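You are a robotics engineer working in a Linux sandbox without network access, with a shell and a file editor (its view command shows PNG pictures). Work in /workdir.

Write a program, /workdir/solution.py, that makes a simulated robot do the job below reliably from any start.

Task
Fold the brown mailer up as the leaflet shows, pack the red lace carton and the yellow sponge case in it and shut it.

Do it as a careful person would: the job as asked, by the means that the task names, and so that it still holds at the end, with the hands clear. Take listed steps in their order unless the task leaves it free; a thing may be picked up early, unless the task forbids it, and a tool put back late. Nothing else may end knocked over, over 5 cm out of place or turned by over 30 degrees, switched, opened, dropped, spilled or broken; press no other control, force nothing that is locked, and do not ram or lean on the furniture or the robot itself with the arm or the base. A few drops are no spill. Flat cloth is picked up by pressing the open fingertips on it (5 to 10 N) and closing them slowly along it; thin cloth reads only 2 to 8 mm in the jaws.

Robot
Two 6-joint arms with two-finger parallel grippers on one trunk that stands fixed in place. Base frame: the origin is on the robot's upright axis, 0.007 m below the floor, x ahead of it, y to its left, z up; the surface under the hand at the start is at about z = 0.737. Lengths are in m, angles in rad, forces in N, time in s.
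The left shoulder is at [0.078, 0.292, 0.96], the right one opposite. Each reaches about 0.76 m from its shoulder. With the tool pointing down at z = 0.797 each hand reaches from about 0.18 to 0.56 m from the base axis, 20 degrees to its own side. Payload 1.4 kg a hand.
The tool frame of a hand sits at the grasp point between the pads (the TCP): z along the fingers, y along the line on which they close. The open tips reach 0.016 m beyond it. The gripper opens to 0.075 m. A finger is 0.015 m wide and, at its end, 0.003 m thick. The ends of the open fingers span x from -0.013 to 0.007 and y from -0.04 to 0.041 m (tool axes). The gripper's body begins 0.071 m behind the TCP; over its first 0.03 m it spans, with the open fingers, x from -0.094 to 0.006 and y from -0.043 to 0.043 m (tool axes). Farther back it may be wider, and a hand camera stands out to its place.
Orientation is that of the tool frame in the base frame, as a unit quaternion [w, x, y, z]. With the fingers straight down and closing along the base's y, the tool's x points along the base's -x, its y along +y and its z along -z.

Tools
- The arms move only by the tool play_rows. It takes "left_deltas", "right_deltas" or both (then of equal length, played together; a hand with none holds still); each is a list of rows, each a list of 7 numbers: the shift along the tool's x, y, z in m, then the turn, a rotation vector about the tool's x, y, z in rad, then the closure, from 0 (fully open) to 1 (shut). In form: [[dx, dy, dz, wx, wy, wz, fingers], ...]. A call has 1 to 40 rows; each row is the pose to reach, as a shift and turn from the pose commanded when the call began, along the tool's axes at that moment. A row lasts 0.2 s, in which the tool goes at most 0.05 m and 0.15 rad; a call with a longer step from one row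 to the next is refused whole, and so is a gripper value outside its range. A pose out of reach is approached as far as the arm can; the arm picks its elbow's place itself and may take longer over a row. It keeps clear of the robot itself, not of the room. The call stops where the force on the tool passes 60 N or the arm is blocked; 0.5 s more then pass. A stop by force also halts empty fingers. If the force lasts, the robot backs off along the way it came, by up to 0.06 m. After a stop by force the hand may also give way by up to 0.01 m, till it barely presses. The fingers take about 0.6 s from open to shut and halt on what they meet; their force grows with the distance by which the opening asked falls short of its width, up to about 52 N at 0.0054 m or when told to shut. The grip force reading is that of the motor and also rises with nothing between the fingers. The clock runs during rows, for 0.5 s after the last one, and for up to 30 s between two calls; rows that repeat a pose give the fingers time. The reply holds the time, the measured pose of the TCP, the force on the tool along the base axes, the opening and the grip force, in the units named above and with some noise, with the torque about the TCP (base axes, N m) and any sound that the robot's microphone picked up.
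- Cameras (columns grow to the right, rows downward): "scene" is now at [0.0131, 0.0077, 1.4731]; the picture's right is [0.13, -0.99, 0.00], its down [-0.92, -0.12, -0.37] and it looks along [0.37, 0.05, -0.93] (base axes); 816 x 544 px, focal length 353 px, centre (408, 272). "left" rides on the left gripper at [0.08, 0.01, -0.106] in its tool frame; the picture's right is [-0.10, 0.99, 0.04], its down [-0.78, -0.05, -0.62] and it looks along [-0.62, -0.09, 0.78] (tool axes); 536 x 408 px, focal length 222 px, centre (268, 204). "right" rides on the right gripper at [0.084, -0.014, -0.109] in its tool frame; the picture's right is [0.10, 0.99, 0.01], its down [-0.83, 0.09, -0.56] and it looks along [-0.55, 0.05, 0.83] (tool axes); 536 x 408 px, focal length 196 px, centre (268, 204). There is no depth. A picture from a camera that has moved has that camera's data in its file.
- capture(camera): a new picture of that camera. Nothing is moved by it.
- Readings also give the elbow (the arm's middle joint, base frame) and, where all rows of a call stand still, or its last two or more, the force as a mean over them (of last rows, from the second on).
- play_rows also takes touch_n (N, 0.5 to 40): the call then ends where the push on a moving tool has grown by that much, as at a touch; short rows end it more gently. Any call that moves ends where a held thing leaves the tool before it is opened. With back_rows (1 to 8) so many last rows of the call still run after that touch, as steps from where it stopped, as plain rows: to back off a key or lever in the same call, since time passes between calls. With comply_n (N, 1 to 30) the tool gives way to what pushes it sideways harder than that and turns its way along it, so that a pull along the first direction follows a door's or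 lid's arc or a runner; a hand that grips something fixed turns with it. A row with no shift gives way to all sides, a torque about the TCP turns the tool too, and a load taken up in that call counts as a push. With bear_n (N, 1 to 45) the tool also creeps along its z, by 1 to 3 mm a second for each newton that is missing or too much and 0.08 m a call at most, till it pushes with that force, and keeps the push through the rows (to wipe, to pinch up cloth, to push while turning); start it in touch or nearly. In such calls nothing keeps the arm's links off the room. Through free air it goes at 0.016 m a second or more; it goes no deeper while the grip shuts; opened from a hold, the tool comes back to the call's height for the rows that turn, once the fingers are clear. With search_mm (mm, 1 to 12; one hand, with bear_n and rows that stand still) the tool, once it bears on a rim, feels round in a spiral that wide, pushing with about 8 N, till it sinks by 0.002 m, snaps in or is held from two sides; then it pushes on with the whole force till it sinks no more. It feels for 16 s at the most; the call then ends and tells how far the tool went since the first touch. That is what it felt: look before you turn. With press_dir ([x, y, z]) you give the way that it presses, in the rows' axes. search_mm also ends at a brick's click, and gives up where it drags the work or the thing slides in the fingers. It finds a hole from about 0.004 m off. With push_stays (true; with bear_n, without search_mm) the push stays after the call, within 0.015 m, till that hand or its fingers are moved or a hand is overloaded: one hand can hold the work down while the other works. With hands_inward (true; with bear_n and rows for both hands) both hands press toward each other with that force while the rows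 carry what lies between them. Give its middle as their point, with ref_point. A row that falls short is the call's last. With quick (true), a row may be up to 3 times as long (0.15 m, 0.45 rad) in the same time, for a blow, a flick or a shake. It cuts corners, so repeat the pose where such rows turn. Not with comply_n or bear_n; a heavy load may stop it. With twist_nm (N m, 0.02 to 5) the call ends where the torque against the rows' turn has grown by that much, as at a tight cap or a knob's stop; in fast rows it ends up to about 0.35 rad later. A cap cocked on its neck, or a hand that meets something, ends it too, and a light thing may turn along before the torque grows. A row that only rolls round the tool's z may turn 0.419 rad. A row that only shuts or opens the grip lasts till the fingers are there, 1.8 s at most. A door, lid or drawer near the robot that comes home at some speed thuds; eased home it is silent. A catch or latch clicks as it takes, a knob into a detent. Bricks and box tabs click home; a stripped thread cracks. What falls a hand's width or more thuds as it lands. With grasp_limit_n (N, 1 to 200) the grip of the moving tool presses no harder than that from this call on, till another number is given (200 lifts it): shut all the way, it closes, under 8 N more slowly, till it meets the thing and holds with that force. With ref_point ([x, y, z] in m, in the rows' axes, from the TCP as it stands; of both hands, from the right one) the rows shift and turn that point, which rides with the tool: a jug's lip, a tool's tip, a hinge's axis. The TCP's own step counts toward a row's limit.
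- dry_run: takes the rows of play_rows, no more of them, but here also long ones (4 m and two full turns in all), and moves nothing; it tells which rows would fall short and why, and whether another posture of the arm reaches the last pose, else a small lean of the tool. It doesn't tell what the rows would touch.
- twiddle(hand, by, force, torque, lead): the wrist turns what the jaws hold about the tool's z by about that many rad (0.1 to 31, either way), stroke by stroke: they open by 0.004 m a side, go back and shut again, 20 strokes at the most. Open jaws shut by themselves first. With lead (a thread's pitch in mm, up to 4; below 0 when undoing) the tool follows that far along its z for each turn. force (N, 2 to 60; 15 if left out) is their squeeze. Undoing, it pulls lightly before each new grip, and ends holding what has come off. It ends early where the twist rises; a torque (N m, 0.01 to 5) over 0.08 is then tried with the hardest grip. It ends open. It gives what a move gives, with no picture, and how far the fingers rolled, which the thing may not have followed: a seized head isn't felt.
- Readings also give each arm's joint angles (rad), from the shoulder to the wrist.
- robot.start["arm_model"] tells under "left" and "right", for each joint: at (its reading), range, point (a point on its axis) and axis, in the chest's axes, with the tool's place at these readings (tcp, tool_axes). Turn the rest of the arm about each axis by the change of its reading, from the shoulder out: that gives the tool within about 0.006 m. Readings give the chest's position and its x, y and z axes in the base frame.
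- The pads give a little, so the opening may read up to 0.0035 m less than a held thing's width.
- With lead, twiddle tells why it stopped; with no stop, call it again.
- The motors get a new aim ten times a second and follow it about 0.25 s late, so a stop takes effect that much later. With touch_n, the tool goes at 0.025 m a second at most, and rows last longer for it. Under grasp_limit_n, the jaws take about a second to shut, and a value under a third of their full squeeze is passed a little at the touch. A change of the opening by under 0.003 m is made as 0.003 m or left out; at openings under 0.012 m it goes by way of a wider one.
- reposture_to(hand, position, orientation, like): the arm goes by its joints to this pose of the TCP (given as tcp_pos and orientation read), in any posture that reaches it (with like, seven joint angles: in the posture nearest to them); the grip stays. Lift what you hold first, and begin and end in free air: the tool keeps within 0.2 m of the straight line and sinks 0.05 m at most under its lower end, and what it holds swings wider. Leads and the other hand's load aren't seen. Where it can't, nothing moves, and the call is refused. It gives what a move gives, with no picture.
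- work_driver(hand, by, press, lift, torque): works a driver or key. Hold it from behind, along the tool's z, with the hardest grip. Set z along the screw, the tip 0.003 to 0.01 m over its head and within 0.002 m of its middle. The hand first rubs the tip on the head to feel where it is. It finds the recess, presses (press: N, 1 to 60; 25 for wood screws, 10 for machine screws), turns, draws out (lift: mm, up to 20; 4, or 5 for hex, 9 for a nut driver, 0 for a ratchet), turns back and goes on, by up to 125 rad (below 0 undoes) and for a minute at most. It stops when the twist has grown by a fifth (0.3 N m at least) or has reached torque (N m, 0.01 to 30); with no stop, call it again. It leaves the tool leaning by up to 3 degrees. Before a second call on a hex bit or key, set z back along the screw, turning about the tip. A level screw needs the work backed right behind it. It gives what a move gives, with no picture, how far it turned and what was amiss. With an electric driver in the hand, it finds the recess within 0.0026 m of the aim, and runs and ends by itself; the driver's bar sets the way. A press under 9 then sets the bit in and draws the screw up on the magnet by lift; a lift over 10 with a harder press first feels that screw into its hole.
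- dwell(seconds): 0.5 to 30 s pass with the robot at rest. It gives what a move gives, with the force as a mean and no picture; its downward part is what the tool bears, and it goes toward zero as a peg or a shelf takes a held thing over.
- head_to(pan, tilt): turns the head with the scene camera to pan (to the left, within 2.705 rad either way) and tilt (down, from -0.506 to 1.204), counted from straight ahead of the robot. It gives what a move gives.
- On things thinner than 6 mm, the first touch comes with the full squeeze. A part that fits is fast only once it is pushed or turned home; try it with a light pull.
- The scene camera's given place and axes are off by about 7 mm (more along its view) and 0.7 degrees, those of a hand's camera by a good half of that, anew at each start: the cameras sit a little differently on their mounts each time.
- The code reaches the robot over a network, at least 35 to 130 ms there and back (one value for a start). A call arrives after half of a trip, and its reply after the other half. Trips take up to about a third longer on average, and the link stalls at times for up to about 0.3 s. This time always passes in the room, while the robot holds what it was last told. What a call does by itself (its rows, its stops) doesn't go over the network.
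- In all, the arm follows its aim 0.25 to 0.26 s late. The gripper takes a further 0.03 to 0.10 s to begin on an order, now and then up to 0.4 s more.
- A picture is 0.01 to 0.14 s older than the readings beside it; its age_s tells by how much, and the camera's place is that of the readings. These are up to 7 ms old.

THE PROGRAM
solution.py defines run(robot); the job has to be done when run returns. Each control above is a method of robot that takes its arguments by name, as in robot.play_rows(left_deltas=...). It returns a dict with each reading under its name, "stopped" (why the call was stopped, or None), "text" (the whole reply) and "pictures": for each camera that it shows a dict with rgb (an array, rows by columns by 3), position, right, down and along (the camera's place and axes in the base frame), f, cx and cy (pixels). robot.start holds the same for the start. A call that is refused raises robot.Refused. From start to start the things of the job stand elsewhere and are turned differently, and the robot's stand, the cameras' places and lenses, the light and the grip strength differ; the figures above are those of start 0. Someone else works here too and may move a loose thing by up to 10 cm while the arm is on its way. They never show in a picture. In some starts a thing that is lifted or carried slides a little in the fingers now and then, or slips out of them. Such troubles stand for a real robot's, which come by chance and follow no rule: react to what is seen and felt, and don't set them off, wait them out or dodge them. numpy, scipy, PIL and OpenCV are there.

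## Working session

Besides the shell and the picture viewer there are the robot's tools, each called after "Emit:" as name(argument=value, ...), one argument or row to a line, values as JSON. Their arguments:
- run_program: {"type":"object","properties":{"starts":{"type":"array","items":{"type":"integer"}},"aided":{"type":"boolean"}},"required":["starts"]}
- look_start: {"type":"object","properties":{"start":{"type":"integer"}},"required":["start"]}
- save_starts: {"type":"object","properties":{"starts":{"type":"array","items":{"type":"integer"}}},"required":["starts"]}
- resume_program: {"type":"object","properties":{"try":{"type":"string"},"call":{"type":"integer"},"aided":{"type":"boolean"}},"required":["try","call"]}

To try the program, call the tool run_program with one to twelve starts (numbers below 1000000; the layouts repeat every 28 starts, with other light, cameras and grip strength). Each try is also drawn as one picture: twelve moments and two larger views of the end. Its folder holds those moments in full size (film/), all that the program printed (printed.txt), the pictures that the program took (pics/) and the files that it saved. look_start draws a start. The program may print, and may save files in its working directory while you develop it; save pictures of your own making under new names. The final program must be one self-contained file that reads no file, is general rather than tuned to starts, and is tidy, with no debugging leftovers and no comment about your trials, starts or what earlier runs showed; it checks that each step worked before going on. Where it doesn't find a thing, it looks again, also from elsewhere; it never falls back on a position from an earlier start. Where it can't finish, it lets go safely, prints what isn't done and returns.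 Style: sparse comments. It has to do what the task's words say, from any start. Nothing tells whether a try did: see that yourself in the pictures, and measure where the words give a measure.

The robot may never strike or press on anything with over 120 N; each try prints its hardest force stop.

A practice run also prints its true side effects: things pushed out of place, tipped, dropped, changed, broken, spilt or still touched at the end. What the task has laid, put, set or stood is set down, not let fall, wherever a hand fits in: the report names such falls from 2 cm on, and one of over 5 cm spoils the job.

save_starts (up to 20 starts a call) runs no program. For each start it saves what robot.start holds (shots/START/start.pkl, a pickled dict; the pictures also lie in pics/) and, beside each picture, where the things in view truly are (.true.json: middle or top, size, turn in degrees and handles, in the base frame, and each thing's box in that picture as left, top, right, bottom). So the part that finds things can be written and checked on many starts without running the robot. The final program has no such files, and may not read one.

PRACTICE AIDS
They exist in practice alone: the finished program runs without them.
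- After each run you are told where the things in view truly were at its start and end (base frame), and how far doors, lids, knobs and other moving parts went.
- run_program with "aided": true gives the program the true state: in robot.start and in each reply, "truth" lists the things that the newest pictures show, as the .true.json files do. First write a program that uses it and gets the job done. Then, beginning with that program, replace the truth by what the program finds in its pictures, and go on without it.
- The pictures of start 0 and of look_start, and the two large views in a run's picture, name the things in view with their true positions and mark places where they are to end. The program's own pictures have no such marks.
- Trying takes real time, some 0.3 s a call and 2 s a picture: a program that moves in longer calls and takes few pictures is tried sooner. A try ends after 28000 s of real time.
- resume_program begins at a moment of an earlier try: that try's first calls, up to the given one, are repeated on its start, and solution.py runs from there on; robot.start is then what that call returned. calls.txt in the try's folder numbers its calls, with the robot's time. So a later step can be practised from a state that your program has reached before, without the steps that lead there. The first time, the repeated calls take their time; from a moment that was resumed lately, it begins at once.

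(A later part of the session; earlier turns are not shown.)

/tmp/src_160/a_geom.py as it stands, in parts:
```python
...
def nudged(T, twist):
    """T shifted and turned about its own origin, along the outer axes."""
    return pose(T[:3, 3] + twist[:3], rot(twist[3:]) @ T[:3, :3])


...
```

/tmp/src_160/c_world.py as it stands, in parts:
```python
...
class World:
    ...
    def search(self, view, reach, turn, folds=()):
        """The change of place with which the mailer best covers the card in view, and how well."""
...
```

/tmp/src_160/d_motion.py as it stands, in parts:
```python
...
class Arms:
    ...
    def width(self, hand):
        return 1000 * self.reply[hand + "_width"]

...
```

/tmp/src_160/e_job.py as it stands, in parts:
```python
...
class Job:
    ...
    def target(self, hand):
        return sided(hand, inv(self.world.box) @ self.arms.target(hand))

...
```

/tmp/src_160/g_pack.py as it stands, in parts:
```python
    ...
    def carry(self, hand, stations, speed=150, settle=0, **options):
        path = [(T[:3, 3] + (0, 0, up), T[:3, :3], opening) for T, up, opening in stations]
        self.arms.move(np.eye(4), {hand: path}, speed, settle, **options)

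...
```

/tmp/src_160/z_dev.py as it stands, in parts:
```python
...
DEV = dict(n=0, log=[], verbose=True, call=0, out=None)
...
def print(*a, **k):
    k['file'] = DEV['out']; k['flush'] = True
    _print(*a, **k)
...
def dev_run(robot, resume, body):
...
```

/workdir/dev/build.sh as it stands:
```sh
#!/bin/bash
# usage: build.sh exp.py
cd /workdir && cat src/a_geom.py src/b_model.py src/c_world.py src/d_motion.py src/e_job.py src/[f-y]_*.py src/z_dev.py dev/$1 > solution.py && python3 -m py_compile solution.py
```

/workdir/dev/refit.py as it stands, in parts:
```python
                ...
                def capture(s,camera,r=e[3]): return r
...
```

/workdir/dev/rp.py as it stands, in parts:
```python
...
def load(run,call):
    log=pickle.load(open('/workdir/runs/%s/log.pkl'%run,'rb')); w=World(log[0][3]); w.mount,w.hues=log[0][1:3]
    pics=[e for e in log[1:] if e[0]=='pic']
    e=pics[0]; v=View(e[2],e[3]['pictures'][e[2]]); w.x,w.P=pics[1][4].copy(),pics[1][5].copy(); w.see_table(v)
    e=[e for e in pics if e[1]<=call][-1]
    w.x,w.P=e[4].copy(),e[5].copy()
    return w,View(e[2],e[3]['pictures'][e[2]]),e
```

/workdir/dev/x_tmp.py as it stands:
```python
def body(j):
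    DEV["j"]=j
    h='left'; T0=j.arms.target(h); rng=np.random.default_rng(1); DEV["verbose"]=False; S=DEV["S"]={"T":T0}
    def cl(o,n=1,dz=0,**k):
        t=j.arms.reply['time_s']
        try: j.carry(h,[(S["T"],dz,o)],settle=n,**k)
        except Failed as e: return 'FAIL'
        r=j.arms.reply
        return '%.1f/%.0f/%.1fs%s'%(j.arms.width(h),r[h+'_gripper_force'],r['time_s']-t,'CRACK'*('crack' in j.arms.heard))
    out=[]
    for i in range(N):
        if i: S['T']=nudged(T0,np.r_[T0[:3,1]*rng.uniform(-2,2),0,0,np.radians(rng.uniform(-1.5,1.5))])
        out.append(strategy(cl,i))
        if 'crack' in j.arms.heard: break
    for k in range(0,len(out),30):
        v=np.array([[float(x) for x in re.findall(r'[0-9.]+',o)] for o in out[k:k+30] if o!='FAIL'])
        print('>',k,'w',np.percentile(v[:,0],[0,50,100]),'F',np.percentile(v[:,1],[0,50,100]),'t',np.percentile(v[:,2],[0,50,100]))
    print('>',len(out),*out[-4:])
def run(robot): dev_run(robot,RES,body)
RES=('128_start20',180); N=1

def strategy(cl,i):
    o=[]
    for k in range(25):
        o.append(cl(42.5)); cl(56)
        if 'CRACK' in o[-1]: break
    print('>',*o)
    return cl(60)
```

```bash
cd /workdir; cat > dev/stair.py <<'E'
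import sys,glob,re,os
for d in sorted(sum((glob.glob('/workdir/runs/%s_start*'%r) for r in sys.argv[1:]),[])):
    L=[l.split() for l in open(d+'/calls.txt')]
    pics=sorted(f for f in os.listdir(d+'/pics') if f.endswith('png') and not f.startswith('000'))
    caps=[i for i,l in enumerate(L) if l[3]=='capture']
    if len(caps)!=len(pics): print(d,'?'); continue
    ks=[k for k,p in enumerate(pics) if 'left' in p and int(p[:3])>185 and k+1<len(caps) and caps[k+1]-caps[k]>8]
    for k in ks[:1]:
        a,b=caps[k],caps[k+1]
        print(d.split('/')[-1],a+1,' '.join('%.1f'%(float(L[i][1])-float(L[i-1][1])) for i in range(a+2,b-8)))
E
python3 dev/stair.py 124 125 135 144 153 154 160
```

```text
124_start158 187 2.2 1.4 5.8 1.1 1.2 1.0 0.8 2.2 1.1 1.6
124_start159 191 2.2 1.2 1.0 0.8 3.2 1.2 1.7
124_start160 176 2.2 1.1 1.0 1.2 1.1 1.2 1.2 1.2 1.1 1.2 1.1 1.2
124_start161 175 2.2 1.2 1.3 0.8 2.6 1.2 1.6
124_start162 169 2.3 1.2 1.0 0.8 3.3 1.2 1.6
124_start163 187 2.2 1.2 5.9 1.0 1.2 0.8 2.2 1.3 1.6
124_start164 173 2.3 1.2 1.2 0.9 2.5 1.2 1.7
124_start165 185 2.3 1.2 1.2 0.9 2.8 1.3 1.8
124_start166 174 2.2 1.1 1.4 0.8 2.2 1.2 1.6
124_start167 184 
125_start280 181 2.2 1.2
125_start281 183 2.2 1.1 5.8 1.2 1.2 0.8 2.8 1.2 1.7
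125_start282 177 2.2 1.2 1.6 0.8 2.8 1.4 1.6
125_start283 176 2.1 1.2 5.8 0.9 1.2 0.7 2.6 1.1 1.6
125_start284 188 2.2 1.2 1.4 0.8 2.1 1.2 1.6
125_start285 179 2.2 1.3 2.0 1.2 1.3 1.2 1.3 1.2 1.3 1.2 1.3 1.2
125_start286 200 2.2 1.2
125_start287 188 2.2 1.2 1.0 0.8 2.6 1.1 1.6
125_start288 186 2.2 1.2 1.0 0.8 3.0 1.2 1.6
125_start289 184 2.2 1.2 1.4 0.8 2.1 1.2 1.6
125_start290 173 2.2 1.2 5.7 1.0 1.2 0.7 2.4 1.2 1.8
125_start291 169 2.2 1.2 1.4 0.8 3.0 1.2 1.6
135_start293 179 2.2 1.2 1.4 0.8 2.5 1.2 1.6
135_start294 183 2.1 1.2 1.3 0.8 2.3 1.2 1.6
135_start295 184 2.2 1.5 1.9 1.1 1.2 1.2 1.1 1.2 1.2 1.1 1.2 1.1 1.2 1.1 1.0 0.7 3.0 1.2 1.7
135_start296 180 2.2 1.2 1.0 0.8 2.0 1.2 1.5
135_start297 184 2.2 1.1 1.4 0.8 2.6 1.1 1.6
135_start299 171 2.3 1.2 1.2 1.3 1.2 0.9 3.6 1.3 1.8
135_start300 182 2.2 1.2 5.9 1.2 1.2 0.9 2.8 1.3 1.6
135_start301 185 2.2 1.2 1.4 0.8 2.6 1.1 1.6
135_start302 175 2.1 1.2 1.4 0.7 3.3 1.1 1.6
135_start303 200 2.2 1.4 1.4 0.7 2.3 1.2 1.6
144_start304 179 
144_start305 206 2.2 1.2 1.3 0.8 3.0 1.2 1.5
144_start306 211 2.2 1.1 1.4 0.7 2.2 1.2 1.7
144_start307 180 2.2 1.2
144_start308 189 2.2 1.1
144_start309 185 2.2 1.2 1.4 0.8 3.1 1.2 1.6
144_start310 205 2.3 1.2 1.8 1.1 0.9 2.8 1.3 1.6
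144_start311 181 2.3 1.2 5.8 1.2 1.2 1.0 1.2 1.2 1.2 1.2 1.2 1.2 1.2
144_start312 233 2.2 1.2 5.7 1.0 1.1 1.0 0.8 2.0 1.2 1.5
144_start313 185 2.1 1.2 1.7 1.1 0.8 2.6 1.2 1.6
144_start314 191 2.2 1.2
144_start315 184 2.3 1.3 1.4 0.9 2.6 1.3 1.6
153_start316 185 2.2 1.2 1.3 0.8 2.9 1.2 1.6
153_start317 183 2.3 1.2 1.4 0.9 2.0 1.2 1.7
153_start318 177 2.1 1.2 1.3 0.8 2.6 1.2 1.6
153_start319 174 2.2 1.2 1.4 0.9 2.8 1.2 1.6
153_start320 191 2.2 1.2 5.7 1.2 1.2 0.7 3.0 1.2 1.7
153_start321 181 2.2 1.2 1.4 0.8 2.6 1.1 1.6
153_start322 177 2.3 1.2 1.4 0.9 2.6 1.3 1.6
153_start323 211 2.1 1.2 1.1 0.8 2.8 1.1 1.6
153_start324 173 2.3 1.2 1.4 0.8 1.9 1.2 1.7
153_start325 180 2.2 1.2 1.2 1.2 1.2 1.3 1.2 1.0 1.2 1.2 1.3 1.2 1.2 1.2 1.2 1.3 1.2 1.2
153_start326 187 2.2 1.2 1.3 0.8 2.4 1.2 1.6
153_start327 180 2.3 1.2 1.1 0.9 3.4 1.3 1.7
154_start329 185 2.2 1.2 1.4 0.8 2.3 1.2 1.6
154_start330 186 2.3 1.2 1.0 0.8 3.3 1.2 1.6
154_start332 182 2.3 1.3 1.4 0.9 2.6 1.3 1.6
154_start333 180 2.2 1.1 1.0 1.2 1.1 0.8 2.8 1.1 1.6
154_start334 199 2.2 1.4 1.4 0.8 2.2 1.2 1.6
154_start336 183 2.3 1.2
154_start337 177 2.2 1.4 1.1 1.2 1.2 0.8 2.8 1.2 1.6
154_start339 185 2.2 1.2 5.8 1.1 1.2 0.8 2.4 1.2 1.6
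154_start340 191 2.1 1.2 1.4 0.7 1.8 1.2 1.5
154_start341 194 2.2 1.1 1.0 0.8 2.6 1.2 1.7
154_start342 185 2.2 1.3
160_start343 184 2.2 1.2 5.8 0.9 1.2 0.8 2.7 1.1 1.6
160_start344 179 2.3 1.2 5.8 1.2 1.5 1.0 0.8 3.1 1.2 1.6
160_start345 184 2.2 1.3 1.7 1.3 1.2 1.3 1.2 1.3 1.0 1.2 1.3 1.2 1.3 1.0 1.2 1.1 1.2 1.3 1.2 1.3 1.2 0.9 2.2 1.3 1.6
160_start346 175 2.3 1.3 1.4 0.9 2.4 1.3 1.6
160_start347 179 2.3 1.2 1.7 0.8 2.7 1.3 1.6
160_start348 193 2.2 1.2 1.4 0.8 2.9 1.2 1.6
160_start349 173 2.3 1.1 1.4 0.8 2.6 1.2 1.6
160_start350 176 2.2 1.2 1.1 0.8 2.2 1.2 1.8
160_start351 181 2.1 1.2 5.7 1.2 1.0 0.9 1.2 1.1 1.2 1.1 1.2 1.1 1.2 1.1 1.2 1.1 1.0 1.1 1.2 1.2
160_start352 185 
160_start359 205 2.2 1.2 5.8 1.2 1.2 0.7 2.0 1.2 1.6
160_start370 183 2.2 1.2
```

```bash
cd /workdir; cat > dev/x_d.py <<'E'
def body(j):
    h='left'; T0=j.arms.target(h); DEV["verbose"]=False; S={"T":T0,'W':46.1}; rng=np.random.default_rng(SEED)
    def cl(o,n=1,dz=0,**k):
        t=j.arms.reply['time_s']; j.arms.heard=''; j.arms.slipped=False
        try: j.carry(h,[(S["T"],dz,o)],settle=n,**k)
        except Failed as e: return 'FAIL'
        r=j.arms.reply; S['w'],S['F']=j.arms.width(h),r[h+'_gripper_force']
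        return '%.1f/%.0f/%.1f%s'%(S['w'],S['F'],r['time_s']-t,'C'*('crack' in j.arms.heard)+'L'*j.arms.slipped)
    def jit(a=1.5): S['T']=nudged(T0,np.r_[T0[:3,1]*rng.uniform(-a,a),0,0,np.radians(rng.uniform(-a,a)*.7)])
    def watch(n):
        o=[]; t=j.arms.reply['time_s']
        for _ in range(n):
            r=j.robot.dry_run(left_deltas=[[0,0,0,0,0,0,0]])
            if h+'_width' not in r: r=j.robot.capture(camera='right')
            o.append('%.2f:%.1f/%.0f'%(r.get('time_s',0)-t,1000*r.get(h+'_width',0),r.get(h+'_gripper_force',0)))
        return ' '.join(o)
    experiment(j,S,cl,jit,watch)
def run(robot): dev_run(robot,RES,body)
E
cat > dev/hx.sh <<'E'
#!/bin/bash
cd /workdir; (cat dev/x_d.py; echo "RES=$1; SEED=${3:-0}"; echo "def experiment(j,S,cl,jit,watch):"; echo "$2") > dev/x_tmp.py; dev/build.sh x_tmp.py
E
chmod +x dev/hx.sh; dev/hx.sh "('078_start20',179)" "
    cl(75,1,40)
    print('> air',cl(0,0,43,grasp_limit_n=2),watch(3)); print('>',cl(75,1,40,grasp_limit_n=200))
    j.arms.opening['left']=0; print('> air1',cl(0,0,43,grasp_limit_n=2),watch(6)); print('>',cl(75,1,40,grasp_limit_n=200))
    for lim in (2,6): print('> air lim',lim,*[(cl(46.2,1,40,grasp_limit_n=200),cl(o,1,40,grasp_limit_n=lim))[1] for o in (45.5,45,44.5,44,43.5,43,43,42.5,42.5,42,41,40)])
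    cl(75,1,40,grasp_limit_n=200); cl(75)
    out=[]
    for i in range(24):
        cl(56,grasp_limit_n=200); jit(); cl(56); a=cl(46.2); out.append(a.split('/')[0]+'>'+cl(42.8,2,grasp_limit_n=2))
        if 'C' in out[-1]: break
    print('>',*out)
"
```

```text
(no output)
```

Emit:
resume_program(
  try="078_start20",
  call=179,
  aided=true,
)

```text
start 20: the program ran to its end; ended at 463 s after 78 calls; force stops 0; side effects: lace carton broken; picture: runs/161_start20/film.png
truly, at the start (base frame, m): brown mailer middle [0.396, -0.014, 0.724], turned -110.0 degrees; red lace carton middle [0.453, 0.365, 0.731], turned -95.0 degrees; brown mailer inside top [0.399, -0.015, 0.725], turned -110.0 degrees; yellow sponge case middle [0.417, -0.395, 0.731], turned 54.0 degrees; brown mailer right wall top middle [0.336, -0.178, 0.724], turned to 0.0 degrees (shut 90.0, open 0.0); brown mailer right inner wall middle [0.324, -0.21, 0.724], turned to 0.0 degrees (shut 90.0, open 0.0); brown mailer right outer wall middle [0.348, -0.145, 0.724], turned to 0.0 degrees (shut 90.0, open 0.0); brown mailer right back ear middle [0.44, -0.174, 0.724], turned to 0.0 degrees (shut 90.0, open 0.0); brown mailer left front ear middle [0.351, 0.146, 0.724], turned to -0.0 degrees (shut 90.0, open 0.0); brown mailer right front ear middle [0.259, -0.107, 0.724], turned to -0.0 degrees (shut 90.0, open 0.0); brown mailer front wall middle [0.304, 0.02, 0.724], turned to 0.0 degrees (shut 90.0, open 0.0); brown mailer left outer wall middle [0.444, 0.118, 0.724], turned to 0.0 degrees (shut 90.0, open 0.0); brown mailer left wall top middle [0.456, 0.15, 0.724], turned to 0.0 degrees (shut 90.0, open 0.0); brown mailer left inner wall middle [0.468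, 0.183, 0.724], turned to 0.0 degrees (shut 90.0, open 0.0); brown mailer right lid wing middle [0.538, -0.194, 0.724], turned to 0.0 degrees (shut 90.0, open 0.0); brown mailer back wall middle [0.488, -0.048, 0.724], turned to -0.0 degrees (shut 90.0, open 0.0)
truly, at the end (base frame, m): brown mailer middle [0.38, 0.002, 0.724], turned -88.0 degrees; red lace carton middle [0.451, 0.366, 0.731], turned -96.0 degrees; brown mailer inside top [0.384, 0.002, 0.725], turned -88.0 degrees; yellow sponge case middle [0.417, -0.395, 0.731], turned 54.0 degrees; brown mailer left back ear middle [0.413, 0.109, 0.754], turned to 89.6 degrees (shut 90.0, open 0.0); brown mailer left lid wing middle [0.444, 0.126, 0.853], turned to 0.1 degrees (shut 90.0, open 0.0); brown mailer left outer wall middle [0.376, 0.111, 0.755], turned to 89.6 degrees (shut 90.0, open 0.0); brown mailer left wall top middle [0.376, 0.107, 0.787], turned to 91.1 degrees (shut 90.0, open 0.0); brown mailer left inner wall middle [0.376, 0.104, 0.755], turned to 88.2 degrees (shut 90.0, open 0.0); brown mailer left front ear middle [0.339, 0.106, 0.754], turned to 89.6 degrees (shut 90.0, open 0.0); lace holder middle [0.778, 0.301, 0.729], turned -96.0 degrees; brown mailer right wall top middle [0.385, -0.103, 0.787], turned to 91.3 degrees (shut 90.0, open 0.0); brown mailer right front ear middle [0.348, -0.104, 0.754], turned to 89.6 degrees (shut 90.0, open 0.0); brown mailer right lid wing middle [0.454, -0.115, 0.853], turned to 0.0 degrees (shut 90.0, open 0.0); brown mailer back wall middle [0.447, 0.005, 0.755], turned to 89.0 degrees (shut 90.0, open 0.0); brown mailer right outer wall middle [0.385, -0.106, 0.755], turned to 89.6 degrees (shut 90.0, open 0.0)
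truly, parts that move: brown mailer right wall top turns from 90 (shut) to 0 (open) degrees: 0 at the start, 0 to 99.1 on the way, 91.3 at the end; brown mailer right inner wall turns from 90 (shut) to 0 (open) degrees: 0 at the start, 0 to 106.5 on the way, 88 at the end; brown mailer right outer wall turns from 90 (shut) to 0 (open) degrees: 0 at the start, -0.4 to 90.4 on the way, 89.6 at the end; brown mailer right back ear turns from 90 (shut) to 0 (open) degrees: 0 at the start, 0 to 147.2 on the way, 89.6 at the end; brown mailer left front ear turns from 90 (shut) to 0 (open) degrees: -0 at the start, -50 to 151.3 on the way, 89.6 at the end; brown mailer right front ear turns from 90 (shut) to 0 (open) degrees: -0 at the start, -50 to 146.3 on the way, 89.6 at the end; brown mailer front wall turns from 90 (shut) to 0 (open) degrees: 0 at the start, 0 to 152.4 on the way, 88.1 at the end; brown mailer left outer wall turns from 90 (shut) to 0 (open) degrees: 0 at the start, -0.3 to 90.4 on the way, 89.6 at the end
```

```bash
cd /workdir; grep -v '^#' $(ls -d runs/* | tail -1)/log.txt | cut -c1-900
```

```text
> air 59.0/0/1.2 -397.10:0.0/0 -397.10:0.0/0 -397.10:0.0/0
> 75.1/0/2.0
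> air1 58.0/0/1.3 -400.40:0.0/0 -400.40:0.0/0 -400.40:0.0/0 -400.40:0.0/0 -400.40:0.0/0 -400.40:0.0/0
> 74.9/0/2.6
> air lim 2 45.9/0/1.0 42.8/0/1.5 42.8/0/0.9 42.8/0/1.0 42.8/0/1.0 42.8/0/1.0 42.8/0/1.0 42.8/0/1.0 42.8/0/1.0 40.0/0/1.1 40.0/0/1.0 38.9/0/1.2
> air lim 6 45.9/0/1.0 45.9/0/1.0 45.9/0/1.0 44.8/0/1.5 44.8/0/1.0 41.9/0/1.0 42.8/0/1.0 42.8/0/1.0 41.9/0/1.5 42.8/0/1.0 41.9/0/1.3 40.3/0/1.2
> 46.1>43.4/0/2.5CL
```

```bash
cd /workdir; cat > /tmp/expB.txt <<'E'
    for a,n in PLAN:
        out=[]
        for i in range(n):
            cl(58); jit(); cl(58,0,grasp_limit_n=200); p=cl(a); out.append(p.split('/')[0][1:]+'>'+cl(0,2,grasp_limit_n=1)[1:])
            if 'C' in out[-1]: break
        print('>',a,*out)
        if 'C' in out[-1]: break
    cl(60)
E
dev/hx.sh "('078_start20',179); PLAN=((48.0,30),(48.4,20),(47.5,20),(48.8,20),(47.0,20))" "$(cat /tmp/expB.txt)"
```

```text
(no output)
```

Emit:
resume_program(
  try="078_start20",
  call=179,
  aided=true,
)

```text
start 20: the program ran to its end; ended at 438 s after 33 calls; force stops 0; side effects: lace carton broken; picture: runs/162_start20/film.png
truly, at the start (base frame, m): brown mailer middle [0.396, -0.014, 0.724], turned -110.0 degrees; red lace carton middle [0.453, 0.365, 0.731], turned -95.0 degrees; brown mailer inside top [0.399, -0.015, 0.725], turned -110.0 degrees; yellow sponge case middle [0.417, -0.395, 0.731], turned 54.0 degrees; brown mailer right wall top middle [0.336, -0.178, 0.724], turned to 0.0 degrees (shut 90.0, open 0.0); brown mailer right inner wall middle [0.324, -0.21, 0.724], turned to 0.0 degrees (shut 90.0, open 0.0); brown mailer right outer wall middle [0.348, -0.145, 0.724], turned to 0.0 degrees (shut 90.0, open 0.0); brown mailer right back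 ear middle [0.44, -0.174, 0.724], turned to 0.0 degrees (shut 90.0, open 0.0); brown mailer left front ear middle [0.351, 0.146, 0.724], turned to -0.0 degrees (shut 90.0, open 0.0); brown mailer right front ear middle [0.259, -0.107, 0.724], turned to -0.0 degrees (shut 90.0, open 0.0); brown mailer front wall middle [0.304, 0.02, 0.724], turned to 0.0 degrees (shut 90.0, open 0.0); brown mailer left outer wall middle [0.444, 0.118, 0.724], turned to 0.0 degrees (shut 90.0, open 0.0); brown mailer left wall top middle [0.456, 0.15, 0.724], turned to 0.0 degrees (shut 90.0, open 0.0); brown mailer left inner wall middle [0.468, 0.183, 0.724], turned to 0.0 degrees (shut 90.0, open 0.0); brown mailer right lid wing middle [0.538, -0.194, 0.724], turned to 0.0 degrees (shut 90.0, open 0.0); brown mailer back wall middle [0.488, -0.048, 0.724], turned to -0.0 degrees (shut 90.0, open 0.0)
truly, at the end (base frame, m): brown mailer middle [0.38, 0.002, 0.724], turned -88.0 degrees; red lace carton middle [0.451, 0.366, 0.731], turned -96.0 degrees; brown mailer inside top [0.384, 0.002, 0.725], turned -88.0 degrees; yellow sponge case middle [0.417, -0.395, 0.731], turned 54.0 degrees; brown mailer left lid wing middle [0.444, 0.126, 0.853], turned to 0.1 degrees (shut 90.0, open 0.0); brown mailer left outer wall middle [0.376, 0.111, 0.755], turned to 89.6 degrees (shut 90.0, open 0.0); brown mailer left wall top middle [0.376, 0.107, 0.787], turned to 91.1 degrees (shut 90.0, open 0.0); brown mailer left inner wall middle [0.376, 0.104, 0.755], turned to 88.2 degrees (shut 90.0, open 0.0); lace stud middle [0.756, 0.388, 0.739], turned -96.0 degrees; lace holder middle [0.778, 0.301, 0.729], turned -96.0 degrees; brown mailer right wall top middle [0.385, -0.103, 0.787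], turned to 91.3 degrees (shut 90.0, open 0.0); brown mailer right lid wing middle [0.454, -0.115, 0.853], turned to 0.0 degrees (shut 90.0, open 0.0); brown mailer back wall middle [0.447, 0.005, 0.755], turned to 89.0 degrees (shut 90.0, open 0.0); brown mailer right outer wall middle [0.385, -0.106, 0.755], turned to 89.6 degrees (shut 90.0, open 0.0); brown mailer right inner wall middle [0.385, -0.099, 0.755], turned to 88.0 degrees (shut 90.0, open 0.0); brown mailer lid middle [0.449, 0.005, 0.852], turned to 0.1 degrees (shut 90.0, open 0.0)
truly, parts that move: brown mailer right wall top turns from 90 (shut) to 0 (open) degrees: 0 at the start, 0 to 91.3 on the way, 91.3 at the end; brown mailer right inner wall turns from 90 (shut) to 0 (open) degrees: 0 at the start, 0 to 88 on the way, 88 at the end; brown mailer right outer wall turns from 90 (shut) to 0 (open) degrees: 0 at the start, 0 to 89.6 on the way, 89.6 at the end; brown mailer right back ear turns from 90 (shut) to 0 (open) degrees: 0 at the start, 0 to 0 on the way, 0 at the end; brown mailer left front ear turns from 90 (shut) to 0 (open) degrees: -0 at the start, -0 to -0 on the way, -0 at the end; brown mailer right front ear turns from 90 (shut) to 0 (open) degrees: -0 at the start, -0 to -0 on the way, -0 at the end; brown mailer front wall turns from 90 (shut) to 0 (open) degrees: 0 at the start, 0 to 0 on the way, 0 at the end; brown mailer left outer wall turns from 90 (shut) to 0 (open) degrees: 0 at the start, 0 to 89.6 on the way, 89.6 at the end
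```

```bash
cd /workdir; grep -v '^#' $(ls -d runs/* | tail -1)/log.txt | cut -c1-900
```

```text
> 48.0 8.1>5.5/3/1.6 8.4>5.7/1/1.6 7.7>5.5/5/1.5 8.4>5.7/1/1.5 7.9>5.4/4/1.6 8.4>5.7/2/1.6 7.7>2.8/4/2.1 7.9>1.9/4/1.8C
```

```bash
cd /workdir; grep '^> air' runs/080_start20/log.txt | cut -c1-200; dev/hx.sh "('078_start20',179)" "
    rng=np.random.default_rng(3); cl(75,1,40); D=[]
    for i in range(330):
        lim=200 if i<220 or i%2==0 else 1
        o=round(rng.uniform(40,60) if i%2==0 else o-rng.uniform(0,7),1)
        t=j.arms.reply['time_s']; cl(o,1,40,**(dict(grasp_limit_n=lim) if i>=220 else {})); D.append((o,lim,S['w'],j.arms.reply['time_s']-t))
    np.save('air.npy',np.array(D))
    cl(75,1,40,grasp_limit_n=200); cl(75)
    out=[]
    for i in range(60):
        cl(58); jit(); cl(58,0,grasp_limit_n=200); p=cl(48.1); out.append(p.split('/')[0][1:]+'>'+cl(S['w']-3.7,2,grasp_limit_n=1)[1:])
        if 'C' in out[-1]: break
    print('>',*out)
"
```

```text
> air 49 45.8:46.1/g0 45.6:46.1/g0 45.4:45.0/g0 45.2:45.0/g0 45.0:45.0/g0 44.8:45.0/g0 44.6:45.0/g0
> air 52 45.8:46.1/g0 45.6:46.1/g0 45.4:45.0/g0 45.2:45.0/g0 45.0:45.0/g0 44.8:45.0/g0 44.6:45.0/g0
> air 60 45.8:46.1/g0 45.6:46.1/g0 45.4:45.0/g0 45.2:45.0/g0 45.0:45.0/g0 44.8:45.0/g0 44.6:45.0/g0
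```

Emit:
resume_program(
  try="078_start20",
  call=179,
  aided=false,
)

```text
start 20: the program ran to its end; ended at 1032 s after 577 calls; force stops 0; side effects: lace carton is still touched; picture: runs/163_start20/film.png
truly, at the start (base frame, m): brown mailer middle [0.396, -0.014, 0.724], turned -110.0 degrees; red lace carton middle [0.453, 0.365, 0.731], turned -95.0 degrees; brown mailer inside top [0.399, -0.015, 0.725], turned -110.0 degrees; yellow sponge case middle [0.417, -0.395, 0.731], turned 54.0 degrees; brown mailer right wall top middle [0.336, -0.178, 0.724], turned to 0.0 degrees (shut 90.0, open 0.0); brown mailer right inner wall middle [0.324, -0.21, 0.724], turned to 0.0 degrees (shut 90.0, open 0.0); brown mailer right outer wall middle [0.348, -0.145, 0.724], turned to 0.0 degrees (shut 90.0, open 0.0); brown mailer right back ear middle [0.44, -0.174, 0.724], turned to 0.0 degrees (shut 90.0, open 0.0); brown mailer left front ear middle [0.351, 0.146, 0.724], turned to -0.0 degrees (shut 90.0, open 0.0); brown mailer right front ear middle [0.259, -0.107, 0.724], turned to -0.0 degrees (shut 90.0, open 0.0); brown mailer front wall middle [0.304, 0.02, 0.724], turned to 0.0 degrees (shut 90.0, open 0.0); brown mailer left outer wall middle [0.444, 0.118, 0.724], turned to 0.0 degrees (shut 90.0, open 0.0); brown mailer left wall top middle [0.456, 0.15, 0.724], turned to 0.0 degrees (shut 90.0, open 0.0); brown mailer left inner wall middle [0.468, 0.183, 0.724], turned to 0.0 degrees (shut 90.0, open 0.0); brown mailer right lid wing middle [0.538, -0.194, 0.724], turned to 0.0 degrees (shut 90.0, open 0.0); brown mailer back wall middle [0.488, -0.048, 0.724], turned to -0.0 degrees (shut 90.0, open 0.0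)
truly, at the end (base frame, m): brown mailer middle [0.38, 0.002, 0.724], turned -88.0 degrees; red lace carton middle [0.452, 0.369, 0.731], turned -96.0 degrees; brown mailer inside top [0.384, 0.002, 0.725], turned -88.0 degrees; yellow sponge case middle [0.417, -0.395, 0.731], turned 54.0 degrees; brown mailer left lid wing middle [0.444, 0.126, 0.853], turned to 0.1 degrees (shut 90.0, open 0.0); brown mailer left outer wall middle [0.376, 0.111, 0.755], turned to 89.6 degrees (shut 90.0, open 0.0); brown mailer left wall top middle [0.376, 0.107, 0.787], turned to 91.1 degrees (shut 90.0, open 0.0); brown mailer left inner wall middle [0.376, 0.104, 0.755], turned to 88.2 degrees (shut 90.0, open 0.0); lace stud middle [0.756, 0.388, 0.739], turned -96.0 degrees; lace holder middle [0.778, 0.301, 0.729], turned -96.0 degrees; brown mailer right wall top middle [0.385, -0.103, 0.787], turned to 91.3 degrees (shut 90.0, open 0.0); brown mailer right lid wing middle [0.454, -0.115, 0.853], turned to 0.0 degrees (shut 90.0, open 0.0); brown mailer back wall middle [0.447, 0.005, 0.755], turned to 89.0 degrees (shut 90.0, open 0.0); brown mailer right outer wall middle [0.385, -0.106, 0.755], turned to 89.6 degrees (shut 90.0, open 0.0); brown mailer right inner wall middle [0.385, -0.099, 0.755], turned to 88.0 degrees (shut 90.0, open 0.0); brown mailer lid middle [0.449, 0.005, 0.852], turned to 0.1 degrees (shut 90.0, open 0.0)
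truly, parts that move: brown mailer right wall top turns from 90 (shut) to 0 (open) degrees: 0 at the start, 0 to 91.3 on the way, 91.3 at the end; brown mailer right inner wall turns from 90 (shut) to 0 (open) degrees: 0 at the start, 0 to 88 on the way, 88 at the end; brown mailer right outer wall turns from 90 (shut) to 0 (open) degrees: 0 at the start, 0 to 89.6 on the way, 89.6 at the end; brown mailer right back ear turns from 90 (shut) to 0 (open) degrees: 0 at the start, 0 to 0 on the way, 0 at the end; brown mailer left front ear turns from 90 (shut) to 0 (open) degrees: -0 at the start, -0 to -0 on the way, -0 at the end; brown mailer right front ear turns from 90 (shut) to 0 (open) degrees: -0 at the start, -0 to -0 on the way, -0 at the end; brown mailer front wall turns from 90 (shut) to 0 (open) degrees: 0 at the start, 0 to 0 on the way, 0 at the end; brown mailer left outer wall turns from 90 (shut) to 0 (open) degrees: 0 at the start, 0 to 89.6 on the way, 89.6 at the end
```

```bash
cd /workdir; R=$(ls -d runs/* | tail -1); grep -v '^#' $R/log.txt | cut -c1-1200; cat > dev/air.py <<'E'
import sys,numpy as np,cv2
D=np.load(sys.argv[1]+'/air.npy'); im=np.full((900,1500,3),255,np.uint8)
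def ax(y0,t):
    for k in range(-20,21):
        cv2.line(im,(750+36*k,y0-130),(750+36*k,y0+130),(225,225,225) if k%5 else (160,160,160),1)
    for k in range(-3,4): cv2.line(im,(0,y0-40*k),(1500,y0-40*k),(225,225,225) if k else (120,120,120),1)
    cv2.putText(im,t,(10,y0-110),0,0.5,(0,0,0))
ax(150,'w-asked vs asked-prev asked (no limit)'); ax(450,'w-asked vs asked-prev w (no limit)'); ax(750,'limit 1 (red) / after limit (blue), vs asked-prev w')
for i in range(1,len(D)):
    o,lim,w,t=D[i]; po,_,pw,_=D[i-1]
    if i<220:
        cv2.circle(im,(int(750+36*(o-po)),int(150-40*(w-o))),3,(0,0,0),-1); cv2.circle(im,(int(750+36*(o-pw)),int(450-40*(w-o))),3,(0,0,0),-1)
    else: cv2.circle(im,(int(750+36*(o-pw)),int(750-40*(w-o))),3,(0,0,255) if lim==1 else (255,0,0),-1)
cv2.imwrite('/tmp/air.png',im)
E
python3 dev/air.py $R
```

```text
> 8.1>5.5/3/1.2 8.4>5.2/4/1.2 8.2>5.7/2/1.2 7.7>5.4/4/1.2 8.2>5.7/2/1.2 7.7>4.3/2/2.2L 8.2>3.7/8/1.2 7.7>4.3/3/1.2 8.2>3.6/8/1.2 7.5>4.3/4/1.2 8.2>4.5/2/1.2 8.4>3.7/7/1.2 7.7>3.6/10/1.2 8.4>4.6/1/1.1 7.7>4.8/1/1.1 7.9>3.6/9/1.2 8.4>3.7/7/1.2 7.7>4.3/4/1.2 8.2>3.6/7/1.2 7.5>3.0/14/2.2L 8.1>5.0/0/1.3 8.1>5.0/0/1.2 8.1>4.3/1/1.2 8.2>4.5/1/1.2 8.4>3.6/7/1.2 7.5>3.4/10/1.2 8.2>3.6/7/1.2 8.6>4.6/0/1.2 7.5>4.1/3/1.2 8.1>3.6/8/1.2 8.4>4.6/0/1.2 7.5>3.0/14/2.2L 8.1>5.0/0/1.2 8.1>5.0/0/1.3 8.1>5.0/0/1.2 8.1>5.0/0/1.2 8.1>5.0/0/1.1 8.1>5.0/0/1.2 8.1>5.0/0/1.2 8.1>5.0/0/1.2 8.1>5.0/0/1.2 8.1>4.3/2/1.2 8.2>3.6/8/1.2 8.4>3.6/6/1.2 7.5>4.1/3/1.2 8.1>3.4/8/1.2 8.4>3.6/7/1.2 8.4>4.6/0/1.2 7.5>3.0/13/2.1L 8.1>4.3/2/1.2 8.2>3.6/7/1.2 8.6>5.5/0/1.2 8.6>5.5/0/1.3 8.6>5.5/0/1.2 8.6>5.5/0/1.2 8.6>5.5/0/1.2 8.6>4.6/1/1.2 7.7>3.4/9/1.2 8.2>3.6/7/1.2 8.4>4.6/1/1.2
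```

View /tmp/air.png

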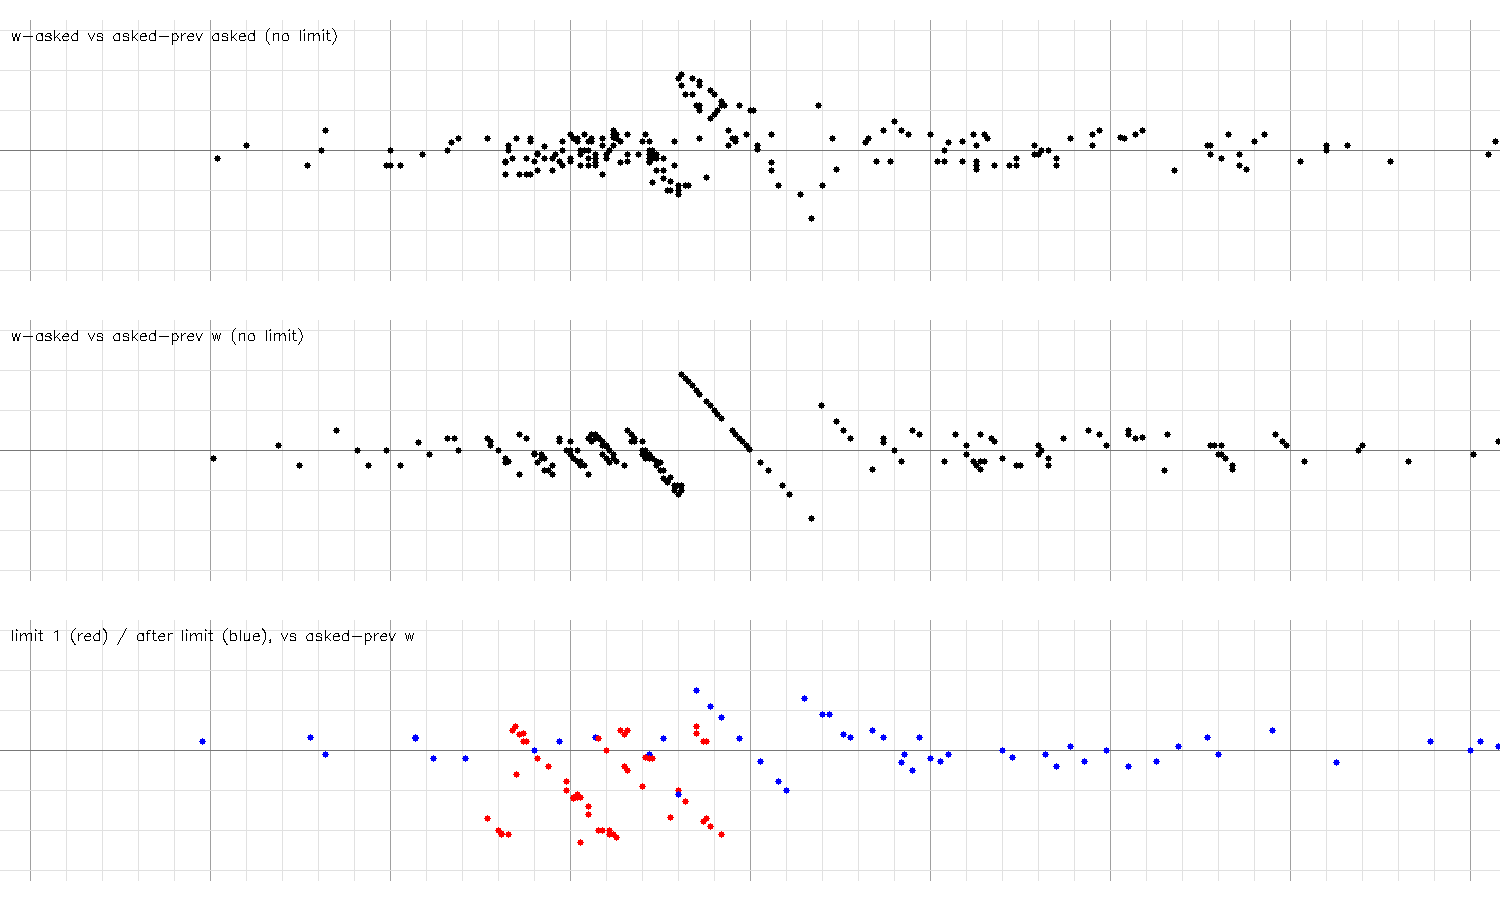

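```bash
cd /workdir; python3 - <<'E'
import numpy as np
D=np.load('runs/163_start20/air.npy')
print(' '.join('%.1f:%.1f(%.1f)'%x for x in sorted((D[i-1,2]-D[i,0],D[i-1,2]-D[i,2],D[i,3]) for i in range(1,len(D)) if D[i,1]==1)))
E
cat > /tmp/expQ.txt <<'E'
    rng=np.random.default_rng(5)
    for a,d,n in PLAN:
        out=[]
        for i in range(n):
            cl(58); jit(); cl(58,0,grasp_limit_n=200); p=cl(a); out.append(p.split('/')[0][1:]+'>'+re.sub(r'/(0\..|1\.[0-3])','',cl(S['w']-d,2,grasp_limit_n=1)[1:]))
            if 'C' in out[-1]: break
        print('>',a,d,*out)
        if 'C' in out[-1]: break
    cl(60)
E
dev/hx.sh "('078_start20',179); PLAN=((48.1,2.9,70),(48.1,3.3,50))" "$(cat /tmp/expQ.txt)"
```

```text
-0.3:0.0(1.0) 0.8:2.9(1.5) 1.1:3.0(1.6) 1.2:1.0(1.5) 1.2:2.9(1.0) 1.3:3.1(1.1) 1.3:1.1(1.5) 1.3:3.1(1.1) 1.5:0.9(1.6) 1.5:1.1(1.6) 1.8:3.1(1.0) 2.0:3.0(1.0) 2.2:3.9(1.0) 2.7:2.9(0.9) 2.8:3.0(1.0) 2.9:3.1(1.0) 3.0:3.9(1.0) 3.4:2.9(1.0) 3.4:3.9(1.0) 3.4:3.9(1.0) 3.5:3.1(1.0) 3.5:3.9(1.0) 3.6:3.1(1.0) 3.7:5.9(1.0) 3.8:5.9(1.0) 3.9:5.9(1.0) 3.9:6.0(1.0) 4.0:4.0(1.0) 4.1:6.1(1.0) 4.2:3.9(1.2) 4.2:6.2(1.0) 4.5:5.9(1.1) 4.5:6.1(1.0) 4.7:7.0(1.8) 4.7:5.9(1.0) 4.8:5.9(1.2) 4.8:6.0(1.2) 4.9:6.1(1.4) 4.9:6.1(1.3) 5.1:6.1(1.2) 5.1:5.9(1.0) 5.6:6.0(1.0) 5.9:6.1(1.2) 6.2:6.0(1.1) 6.3:5.9(1.2) 6.3:6.1(1.2) 6.4:6.0(1.2) 6.5:7.1(1.2) 6.5:5.9(1.0) 6.6:6.1(1.2) 6.7:8.8(1.0) 6.9:9.0(1.3) 6.9:9.0(1.2) 7.0:9.0(1.2) 7.3:9.0(1.2)
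```

Emit:
resume_program(
  try="078_start20",
  call=179,
  aided=false,
)

```text
start 20: the program ran to its end; ended at 928 s after 487 calls; force stops 0; side effects: none; picture: runs/164_start20/film.png
truly, at the start (base frame, m): brown mailer middle [0.396, -0.014, 0.724], turned -110.0 degrees; red lace carton middle [0.453, 0.365, 0.731], turned -95.0 degrees; brown mailer inside top [0.399, -0.015, 0.725], turned -110.0 degrees; yellow sponge case middle [0.417, -0.395, 0.731], turned 54.0 degrees; brown mailer right wall top middle [0.336, -0.178, 0.724], turned to 0.0 degrees (shut 90.0, open 0.0); brown mailer right inner wall middle [0.324, -0.21, 0.724], turned to 0.0 degrees (shut 90.0, open 0.0); brown mailer right outer wall middle [0.348, -0.145, 0.724], turned to 0.0 degrees (shut 90.0, open 0.0); brown mailer right back ear middle [0.44, -0.174, 0.724], turned to 0.0 degrees (shut 90.0, open 0.0); brown mailer left front ear middle [0.351, 0.146, 0.724], turned to -0.0 degrees (shut 90.0, open 0.0); brown mailer right front ear middle [0.259, -0.107, 0.724], turned to -0.0 degrees (shut 90.0, open 0.0); brown mailer front wall middle [0.304, 0.02, 0.724], turned to 0.0 degrees (shut 90.0, open 0.0); brown mailer left outer wall middle [0.444, 0.118, 0.724], turned to 0.0 degrees (shut 90.0, open 0.0); brown mailer left wall top middle [0.456, 0.15, 0.724], turned to 0.0 degrees (shut 90.0, open 0.0); brown mailer left inner wall middle [0.468, 0.183, 0.724], turned to 0.0 degrees (shut 90.0, open 0.0); brown mailer right lid wing middle [0.538, -0.194, 0.724], turned to 0.0 degrees (shut 90.0, open 0.0); brown mailer back wall middle [0.488, -0.048, 0.724], turned to -0.0 degrees (shut 90.0, open 0.0)
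truly, at the end (base frame, m): brown mailer middle [0.38, 0.002, 0.724], turned -88.0 degrees; red lace carton middle [0.453, 0.385, 0.731], turned -95.0 degrees; brown mailer inside top [0.384, 0.002, 0.725], turned -88.0 degrees; yellow sponge case middle [0.417, -0.395, 0.731], turned 54.0 degrees; brown mailer left lid wing middle [0.444, 0.126, 0.853], turned to 0.1 degrees (shut 90.0, open 0.0); brown mailer left outer wall middle [0.376, 0.111, 0.755], turned to 89.6 degrees (shut 90.0, open 0.0); brown mailer left wall top middle [0.376, 0.107, 0.787], turned to 91.1 degrees (shut 90.0, open 0.0); brown mailer left inner wall middle [0.376, 0.104, 0.755], turned to 88.2 degrees (shut 90.0, open 0.0); lace stud middle [0.756, 0.388, 0.739], turned -96.0 degrees; lace holder middle [0.778, 0.301, 0.729], turned -96.0 degrees; brown mailer right wall top middle [0.385, -0.103, 0.787], turned to 91.3 degrees (shut 90.0, open 0.0); brown mailer right lid wing middle [0.454, -0.115, 0.853], turned to 0.0 degrees (shut 90.0, open 0.0); brown mailer back wall middle [0.447, 0.005, 0.755], turned to 89.0 degrees (shut 90.0, open 0.0); brown mailer right outer wall middle [0.385, -0.106, 0.755], turned to 89.6 degrees (shut 90.0, open 0.0); brown mailer right inner wall middle [0.385, -0.099, 0.755], turned to 88.0 degrees (shut 90.0, open 0.0); brown mailer lid middle [0.449, 0.005, 0.852], turned to 0.1 degrees (shut 90.0, open 0.0)
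truly, parts that move: brown mailer right wall top turns from 90 (shut) to 0 (open) degrees: 0 at the start, 0 to 91.3 on the way, 91.3 at the end; brown mailer right inner wall turns from 90 (shut) to 0 (open) degrees: 0 at the start, 0 to 88 on the way, 88 at the end; brown mailer right outer wall turns from 90 (shut) to 0 (open) degrees: 0 at the start, 0 to 89.6 on the way, 89.6 at the end; brown mailer right back ear turns from 90 (shut) to 0 (open) degrees: 0 at the start, 0 to 0 on the way, 0 at the end; brown mailer left front ear turns from 90 (shut) to 0 (open) degrees: -0 at the start, -0 to -0 on the way, -0 at the end; brown mailer right front ear turns from 90 (shut) to 0 (open) degrees: -0 at the start, -0 to -0 on the way, -0 at the end; brown mailer front wall turns from 90 (shut) to 0 (open) degrees: 0 at the start, 0 to 0 on the way, 0 at the end; brown mailer left outer wall turns from 90 (shut) to 0 (open) degrees: 0 at the start, 0 to 89.6 on the way, 89.6 at the end
```

```bash
cd /workdir; R=$(ls -d runs/* | tail -1); grep -v '^#' $R/log.txt | cut -c1-1200
```

```text
> 48.1 2.9 8.1>5.5/3 8.4>5.7/2 7.7>4.8/7/2.1L 7.9>5.0/6 8.1>5.5/3 8.4>5.2/4 8.2>5.5/3 7.5>5.4/4 8.2>5.7/3 7.7>4.8/7/2.1L 7.9>5.4/3 8.4>5.7/2 7.9>5.4/4 8.4>5.2/4 8.2>5.5/2 8.6>5.7/1/2.1L 7.9>5.4/3 8.4>5.2/4 8.2>5.5/3 7.5>5.4/4 8.2>5.5/2 7.5>4.8/8 7.9>5.4/4 8.4>5.7/2/2.1L 7.7>5.4/4 8.2>5.7/3 7.9>5.4/4 8.4>5.7/2 7.7>5.4/4 8.4>5.2/6 8.2>5.5/3 7.5>4.8/7 7.9>5.4/4 8.4>5.2/5 8.2>5.2/5 8.1>5.5/2 8.4>5.2/4 8.2>5.5/3 7.5>5.4/4 8.2>5.5/2 7.5>4.8/7 7.9>5.4/4 8.4>5.2/4 8.2>5.5/2 8.6>5.7/2 7.9>4.8/7 7.9>5.0/6 8.1>5.4/2 8.4>5.2/5 8.2>5.2/5 8.1>5.2/6 8.2>5.5/2 8.6>5.7/2 7.9>4.8/7 7.9>5.4/3 8.4>5.2/5 8.2>5.5/2 7.5>5.4/4 8.2>5.5/2 7.5>5.4/4 8.2>5.2/5 8.1>5.2/5 8.1>5.0/6 8.1>5.0/6 8.1>5.5/3 8.4>5.2/4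 8.2>5.5/2 7.5>5.4/4 8.2>5.5/2 7.5>5.4/4
> 48.1 3.3 8.2>5.5/1 7.5>5.4/4 8.2>5.7/2 7.7>5.4/4 8.2>5.5/2 7.5>5.4/4 8.2>5.5/2 7.5>5.4/4 8.2>5.2/5 8.1>5.5/2 8.4>5.7/2 7.7>4.5/3/2.3L 8.4>5.4/0 8.4>4.6/2 7.5>4.8/1 7.9>4.8/0 7.9>4.5/4 8.4>5.5/0 8.4>5.5/0 8.4>4.6/1 7.7>4.8/1 7.9>4.8/1 7.9>5.0/0 8.1>5.0/0 8.1>5.0/0 8.1>4.5/3 8.4>5.4/0 8.4>5.4/0 8.4>5.4/0 8.4>5.4/0 8.4>5.4/0 8.4>5.5/0 8.4>5.5/0 8.4>4.6/2 7.7>4.3/3 8.2>5.4/0 8.2>5.4/0 8.2>4.6/2 7.5>4.3/4/2.2L 8.2>5.2/0 8.2>5.4/0 8.2>5.4/0 8.2>5.4/0 8.2>5.4/0 8.2>4.6/2 8.6>5.5/0 8.6>5.5/0 8.6>5.5/0 8.6>5.5/0 8.6>5.5/0
```

```bash
cd /workdir; cat > /tmp/expR.txt <<'E'
    for a,d,n in PLAN:
        out=[]
        for i in range(n):
            cl(58); jit(1); cl(58,0,grasp_limit_n=200); p=cl(a); o=S['w']-d
            s=p.split('/')[0][1:]+'>'+re.sub(r'/(0\..|1\.[0-3])','',cl(o,2,grasp_limit_n=1)[1:])
            if i%3==0 and S['F']>1.8:
                w=S['w']; c=[cl(o,0,15),cl(o,8,19),cl(o,0,0)]
                s+='^' if abs(S['w']-w)<0.3 and not re.search('[LC]',''.join(c)) else '['+' '.join(c)+']'
            out.append(s)
            if 'C' in out[-1]: break
        print('>',a,d,*out)
        if 'C' in out[-1]: break
    cl(60)
E
dev/hx.sh "('065_start0',165); PLAN=((48.1,2.8,60),)" "$(cat /tmp/expR.txt)"
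```

```text
(no output)
```

Emit:
resume_program(
  try="065_start0",
  call=165,
  aided=false,
)

```text
start 0: the program ran to its end; ended at 667 s after 266 calls; force stops 0; side effects: none; picture: runs/165_start0/film.png
truly, at the start (base frame, m): brown mailer middle [0.301, 0.052, 0.739], turned -75.0 degrees; red lace carton middle [0.296, 0.432, 0.746], turned -166.0 degrees; brown mailer inside top [0.305, 0.053, 0.74], turned -75.0 degrees; yellow sponge case middle [0.341, -0.282, 0.746], turned 173.0 degrees; brown mailer right outer wall middle [0.338, -0.083, 0.739], turned to 0.0 degrees (shut 90.0, open 0.0); brown mailer right wall top middle [0.347, -0.117, 0.739], turned to 0.0 degrees (shut 90.0, open 0.0); brown mailer right inner wall middle [0.356, -0.15, 0.739], turned to 0.0 degrees (shut 90.0, open 0.0); brown mailer right front ear middle [0.243, -0.104, 0.739], turned to -0.0 degrees (shut 90.0, open 0.0); brown mailer right back ear middle [0.43, -0.053, 0.739], turned to 0.0 degrees (shut 90.0, open 0.0); brown mailer front wall middle [0.207, 0.026, 0.739], turned to 0.0 degrees (shut 90.0, open 0.0); brown mailer left outer wall middle [0.264, 0.187, 0.739], turned to 0.0 degrees (shut 90.0, open 0.0); brown mailer back wall middle [0.396, 0.078, 0.739], turned to -0.0 degrees (shut 90.0, open 0.0); brown mailer left wall top middle [0.255, 0.22, 0.739], turned to 0.0 degrees (shut 90.0, open 0.0); brown mailer left back ear middle [0.358, 0.207, 0.739], turned to 0.0 degrees (shut 90.0, open 0.0); brown mailer left inner wall middle [0.246, 0.253, 0.739], turned to 0.0 degrees (shut 90.0, open 0.0); brown mailer left front ear middle [0.172, 0.156, 0.739], turned to -0.0 degrees (shut 90.0, open 0.0)
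truly, at the end (base frame, m): brown mailer middle [0.387, 0.015, 0.739], turned -88.0 degrees; red lace carton middle [0.298, 0.434, 0.746], turned -166.0 degrees; brown mailer inside top [0.391, 0.016, 0.74], turned -88.0 degrees; yellow sponge case middle [0.341, -0.282, 0.746], turned 173.0 degrees; lace stud middle [0.568, 0.444, 0.754], turned -84.0 degrees; lace stud middle [0.564, 0.486, 0.754], turned -84.0 degrees; lace stud middle [0.559, 0.528, 0.754], turned -84.0 degrees; orange elastic lace middle [0.594, 0.489, 0.754]; lace holder middle [0.599, 0.448, 0.744], turned -84.0 degrees; orange elastic lace middle [0.59, 0.531, 0.754]; brown mailer left front ear middle [0.346, 0.119, 0.77], turned to 89.6 degrees (shut 90.0, open 0.0); brown mailer left outer wall middle [0.383, 0.124, 0.771], turned to 89.6 degrees (shut 90.0, open 0.0); brown mailer left wall top middle [0.383, 0.121, 0.802], turned to 91.5 degrees (shut 90.0, open 0.0); brown mailer left inner wall middle [0.383, 0.117, 0.771], turned to 87.8 degrees (shut 90.0, open 0.0); lace stud middle [0.625, 0.493, 0.754], turned 96.0 degrees; brown mailer left back ear middle [0.42, 0.122, 0.77], turned to 89.6 degrees (shut 90.0, open 0.0)
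truly, parts that move: brown mailer right outer wall turns from 90 (shut) to 0 (open) degrees: 0 at the start, -0.1 to 90.4 on the way, 89.6 at the end; brown mailer right wall top turns from 90 (shut) to 0 (open) degrees: 0 at the start, 0 to 98.5 on the way, 90.7 at the end; brown mailer right inner wall turns from 90 (shut) to 0 (open) degrees: 0 at the start, 0 to 111.8 on the way, 88.7 at the end; brown mailer right front ear turns from 90 (shut) to 0 (open) degrees: -0 at the start, -30.4 to 147.2 on the way, 89.6 at the end; brown mailer right back ear turns from 90 (shut) to 0 (open) degrees: 0 at the start, 0 to 146.8 on the way, 89.6 at the end; brown mailer front wall turns from 90 (shut) to 0 (open) degrees: 0 at the start, 0 to 147.7 on the way, 87.9 at the end; brown mailer left outer wall turns from 90 (shut) to 0 (open) degrees: 0 at the start, 0 to 90.3 on the way, 89.6 at the end; brown mailer back wall turns from 90 (shut) to 0 (open) degrees: -0 at the start, -0.3 to 88.8 on the way, 88.8 at the end
```

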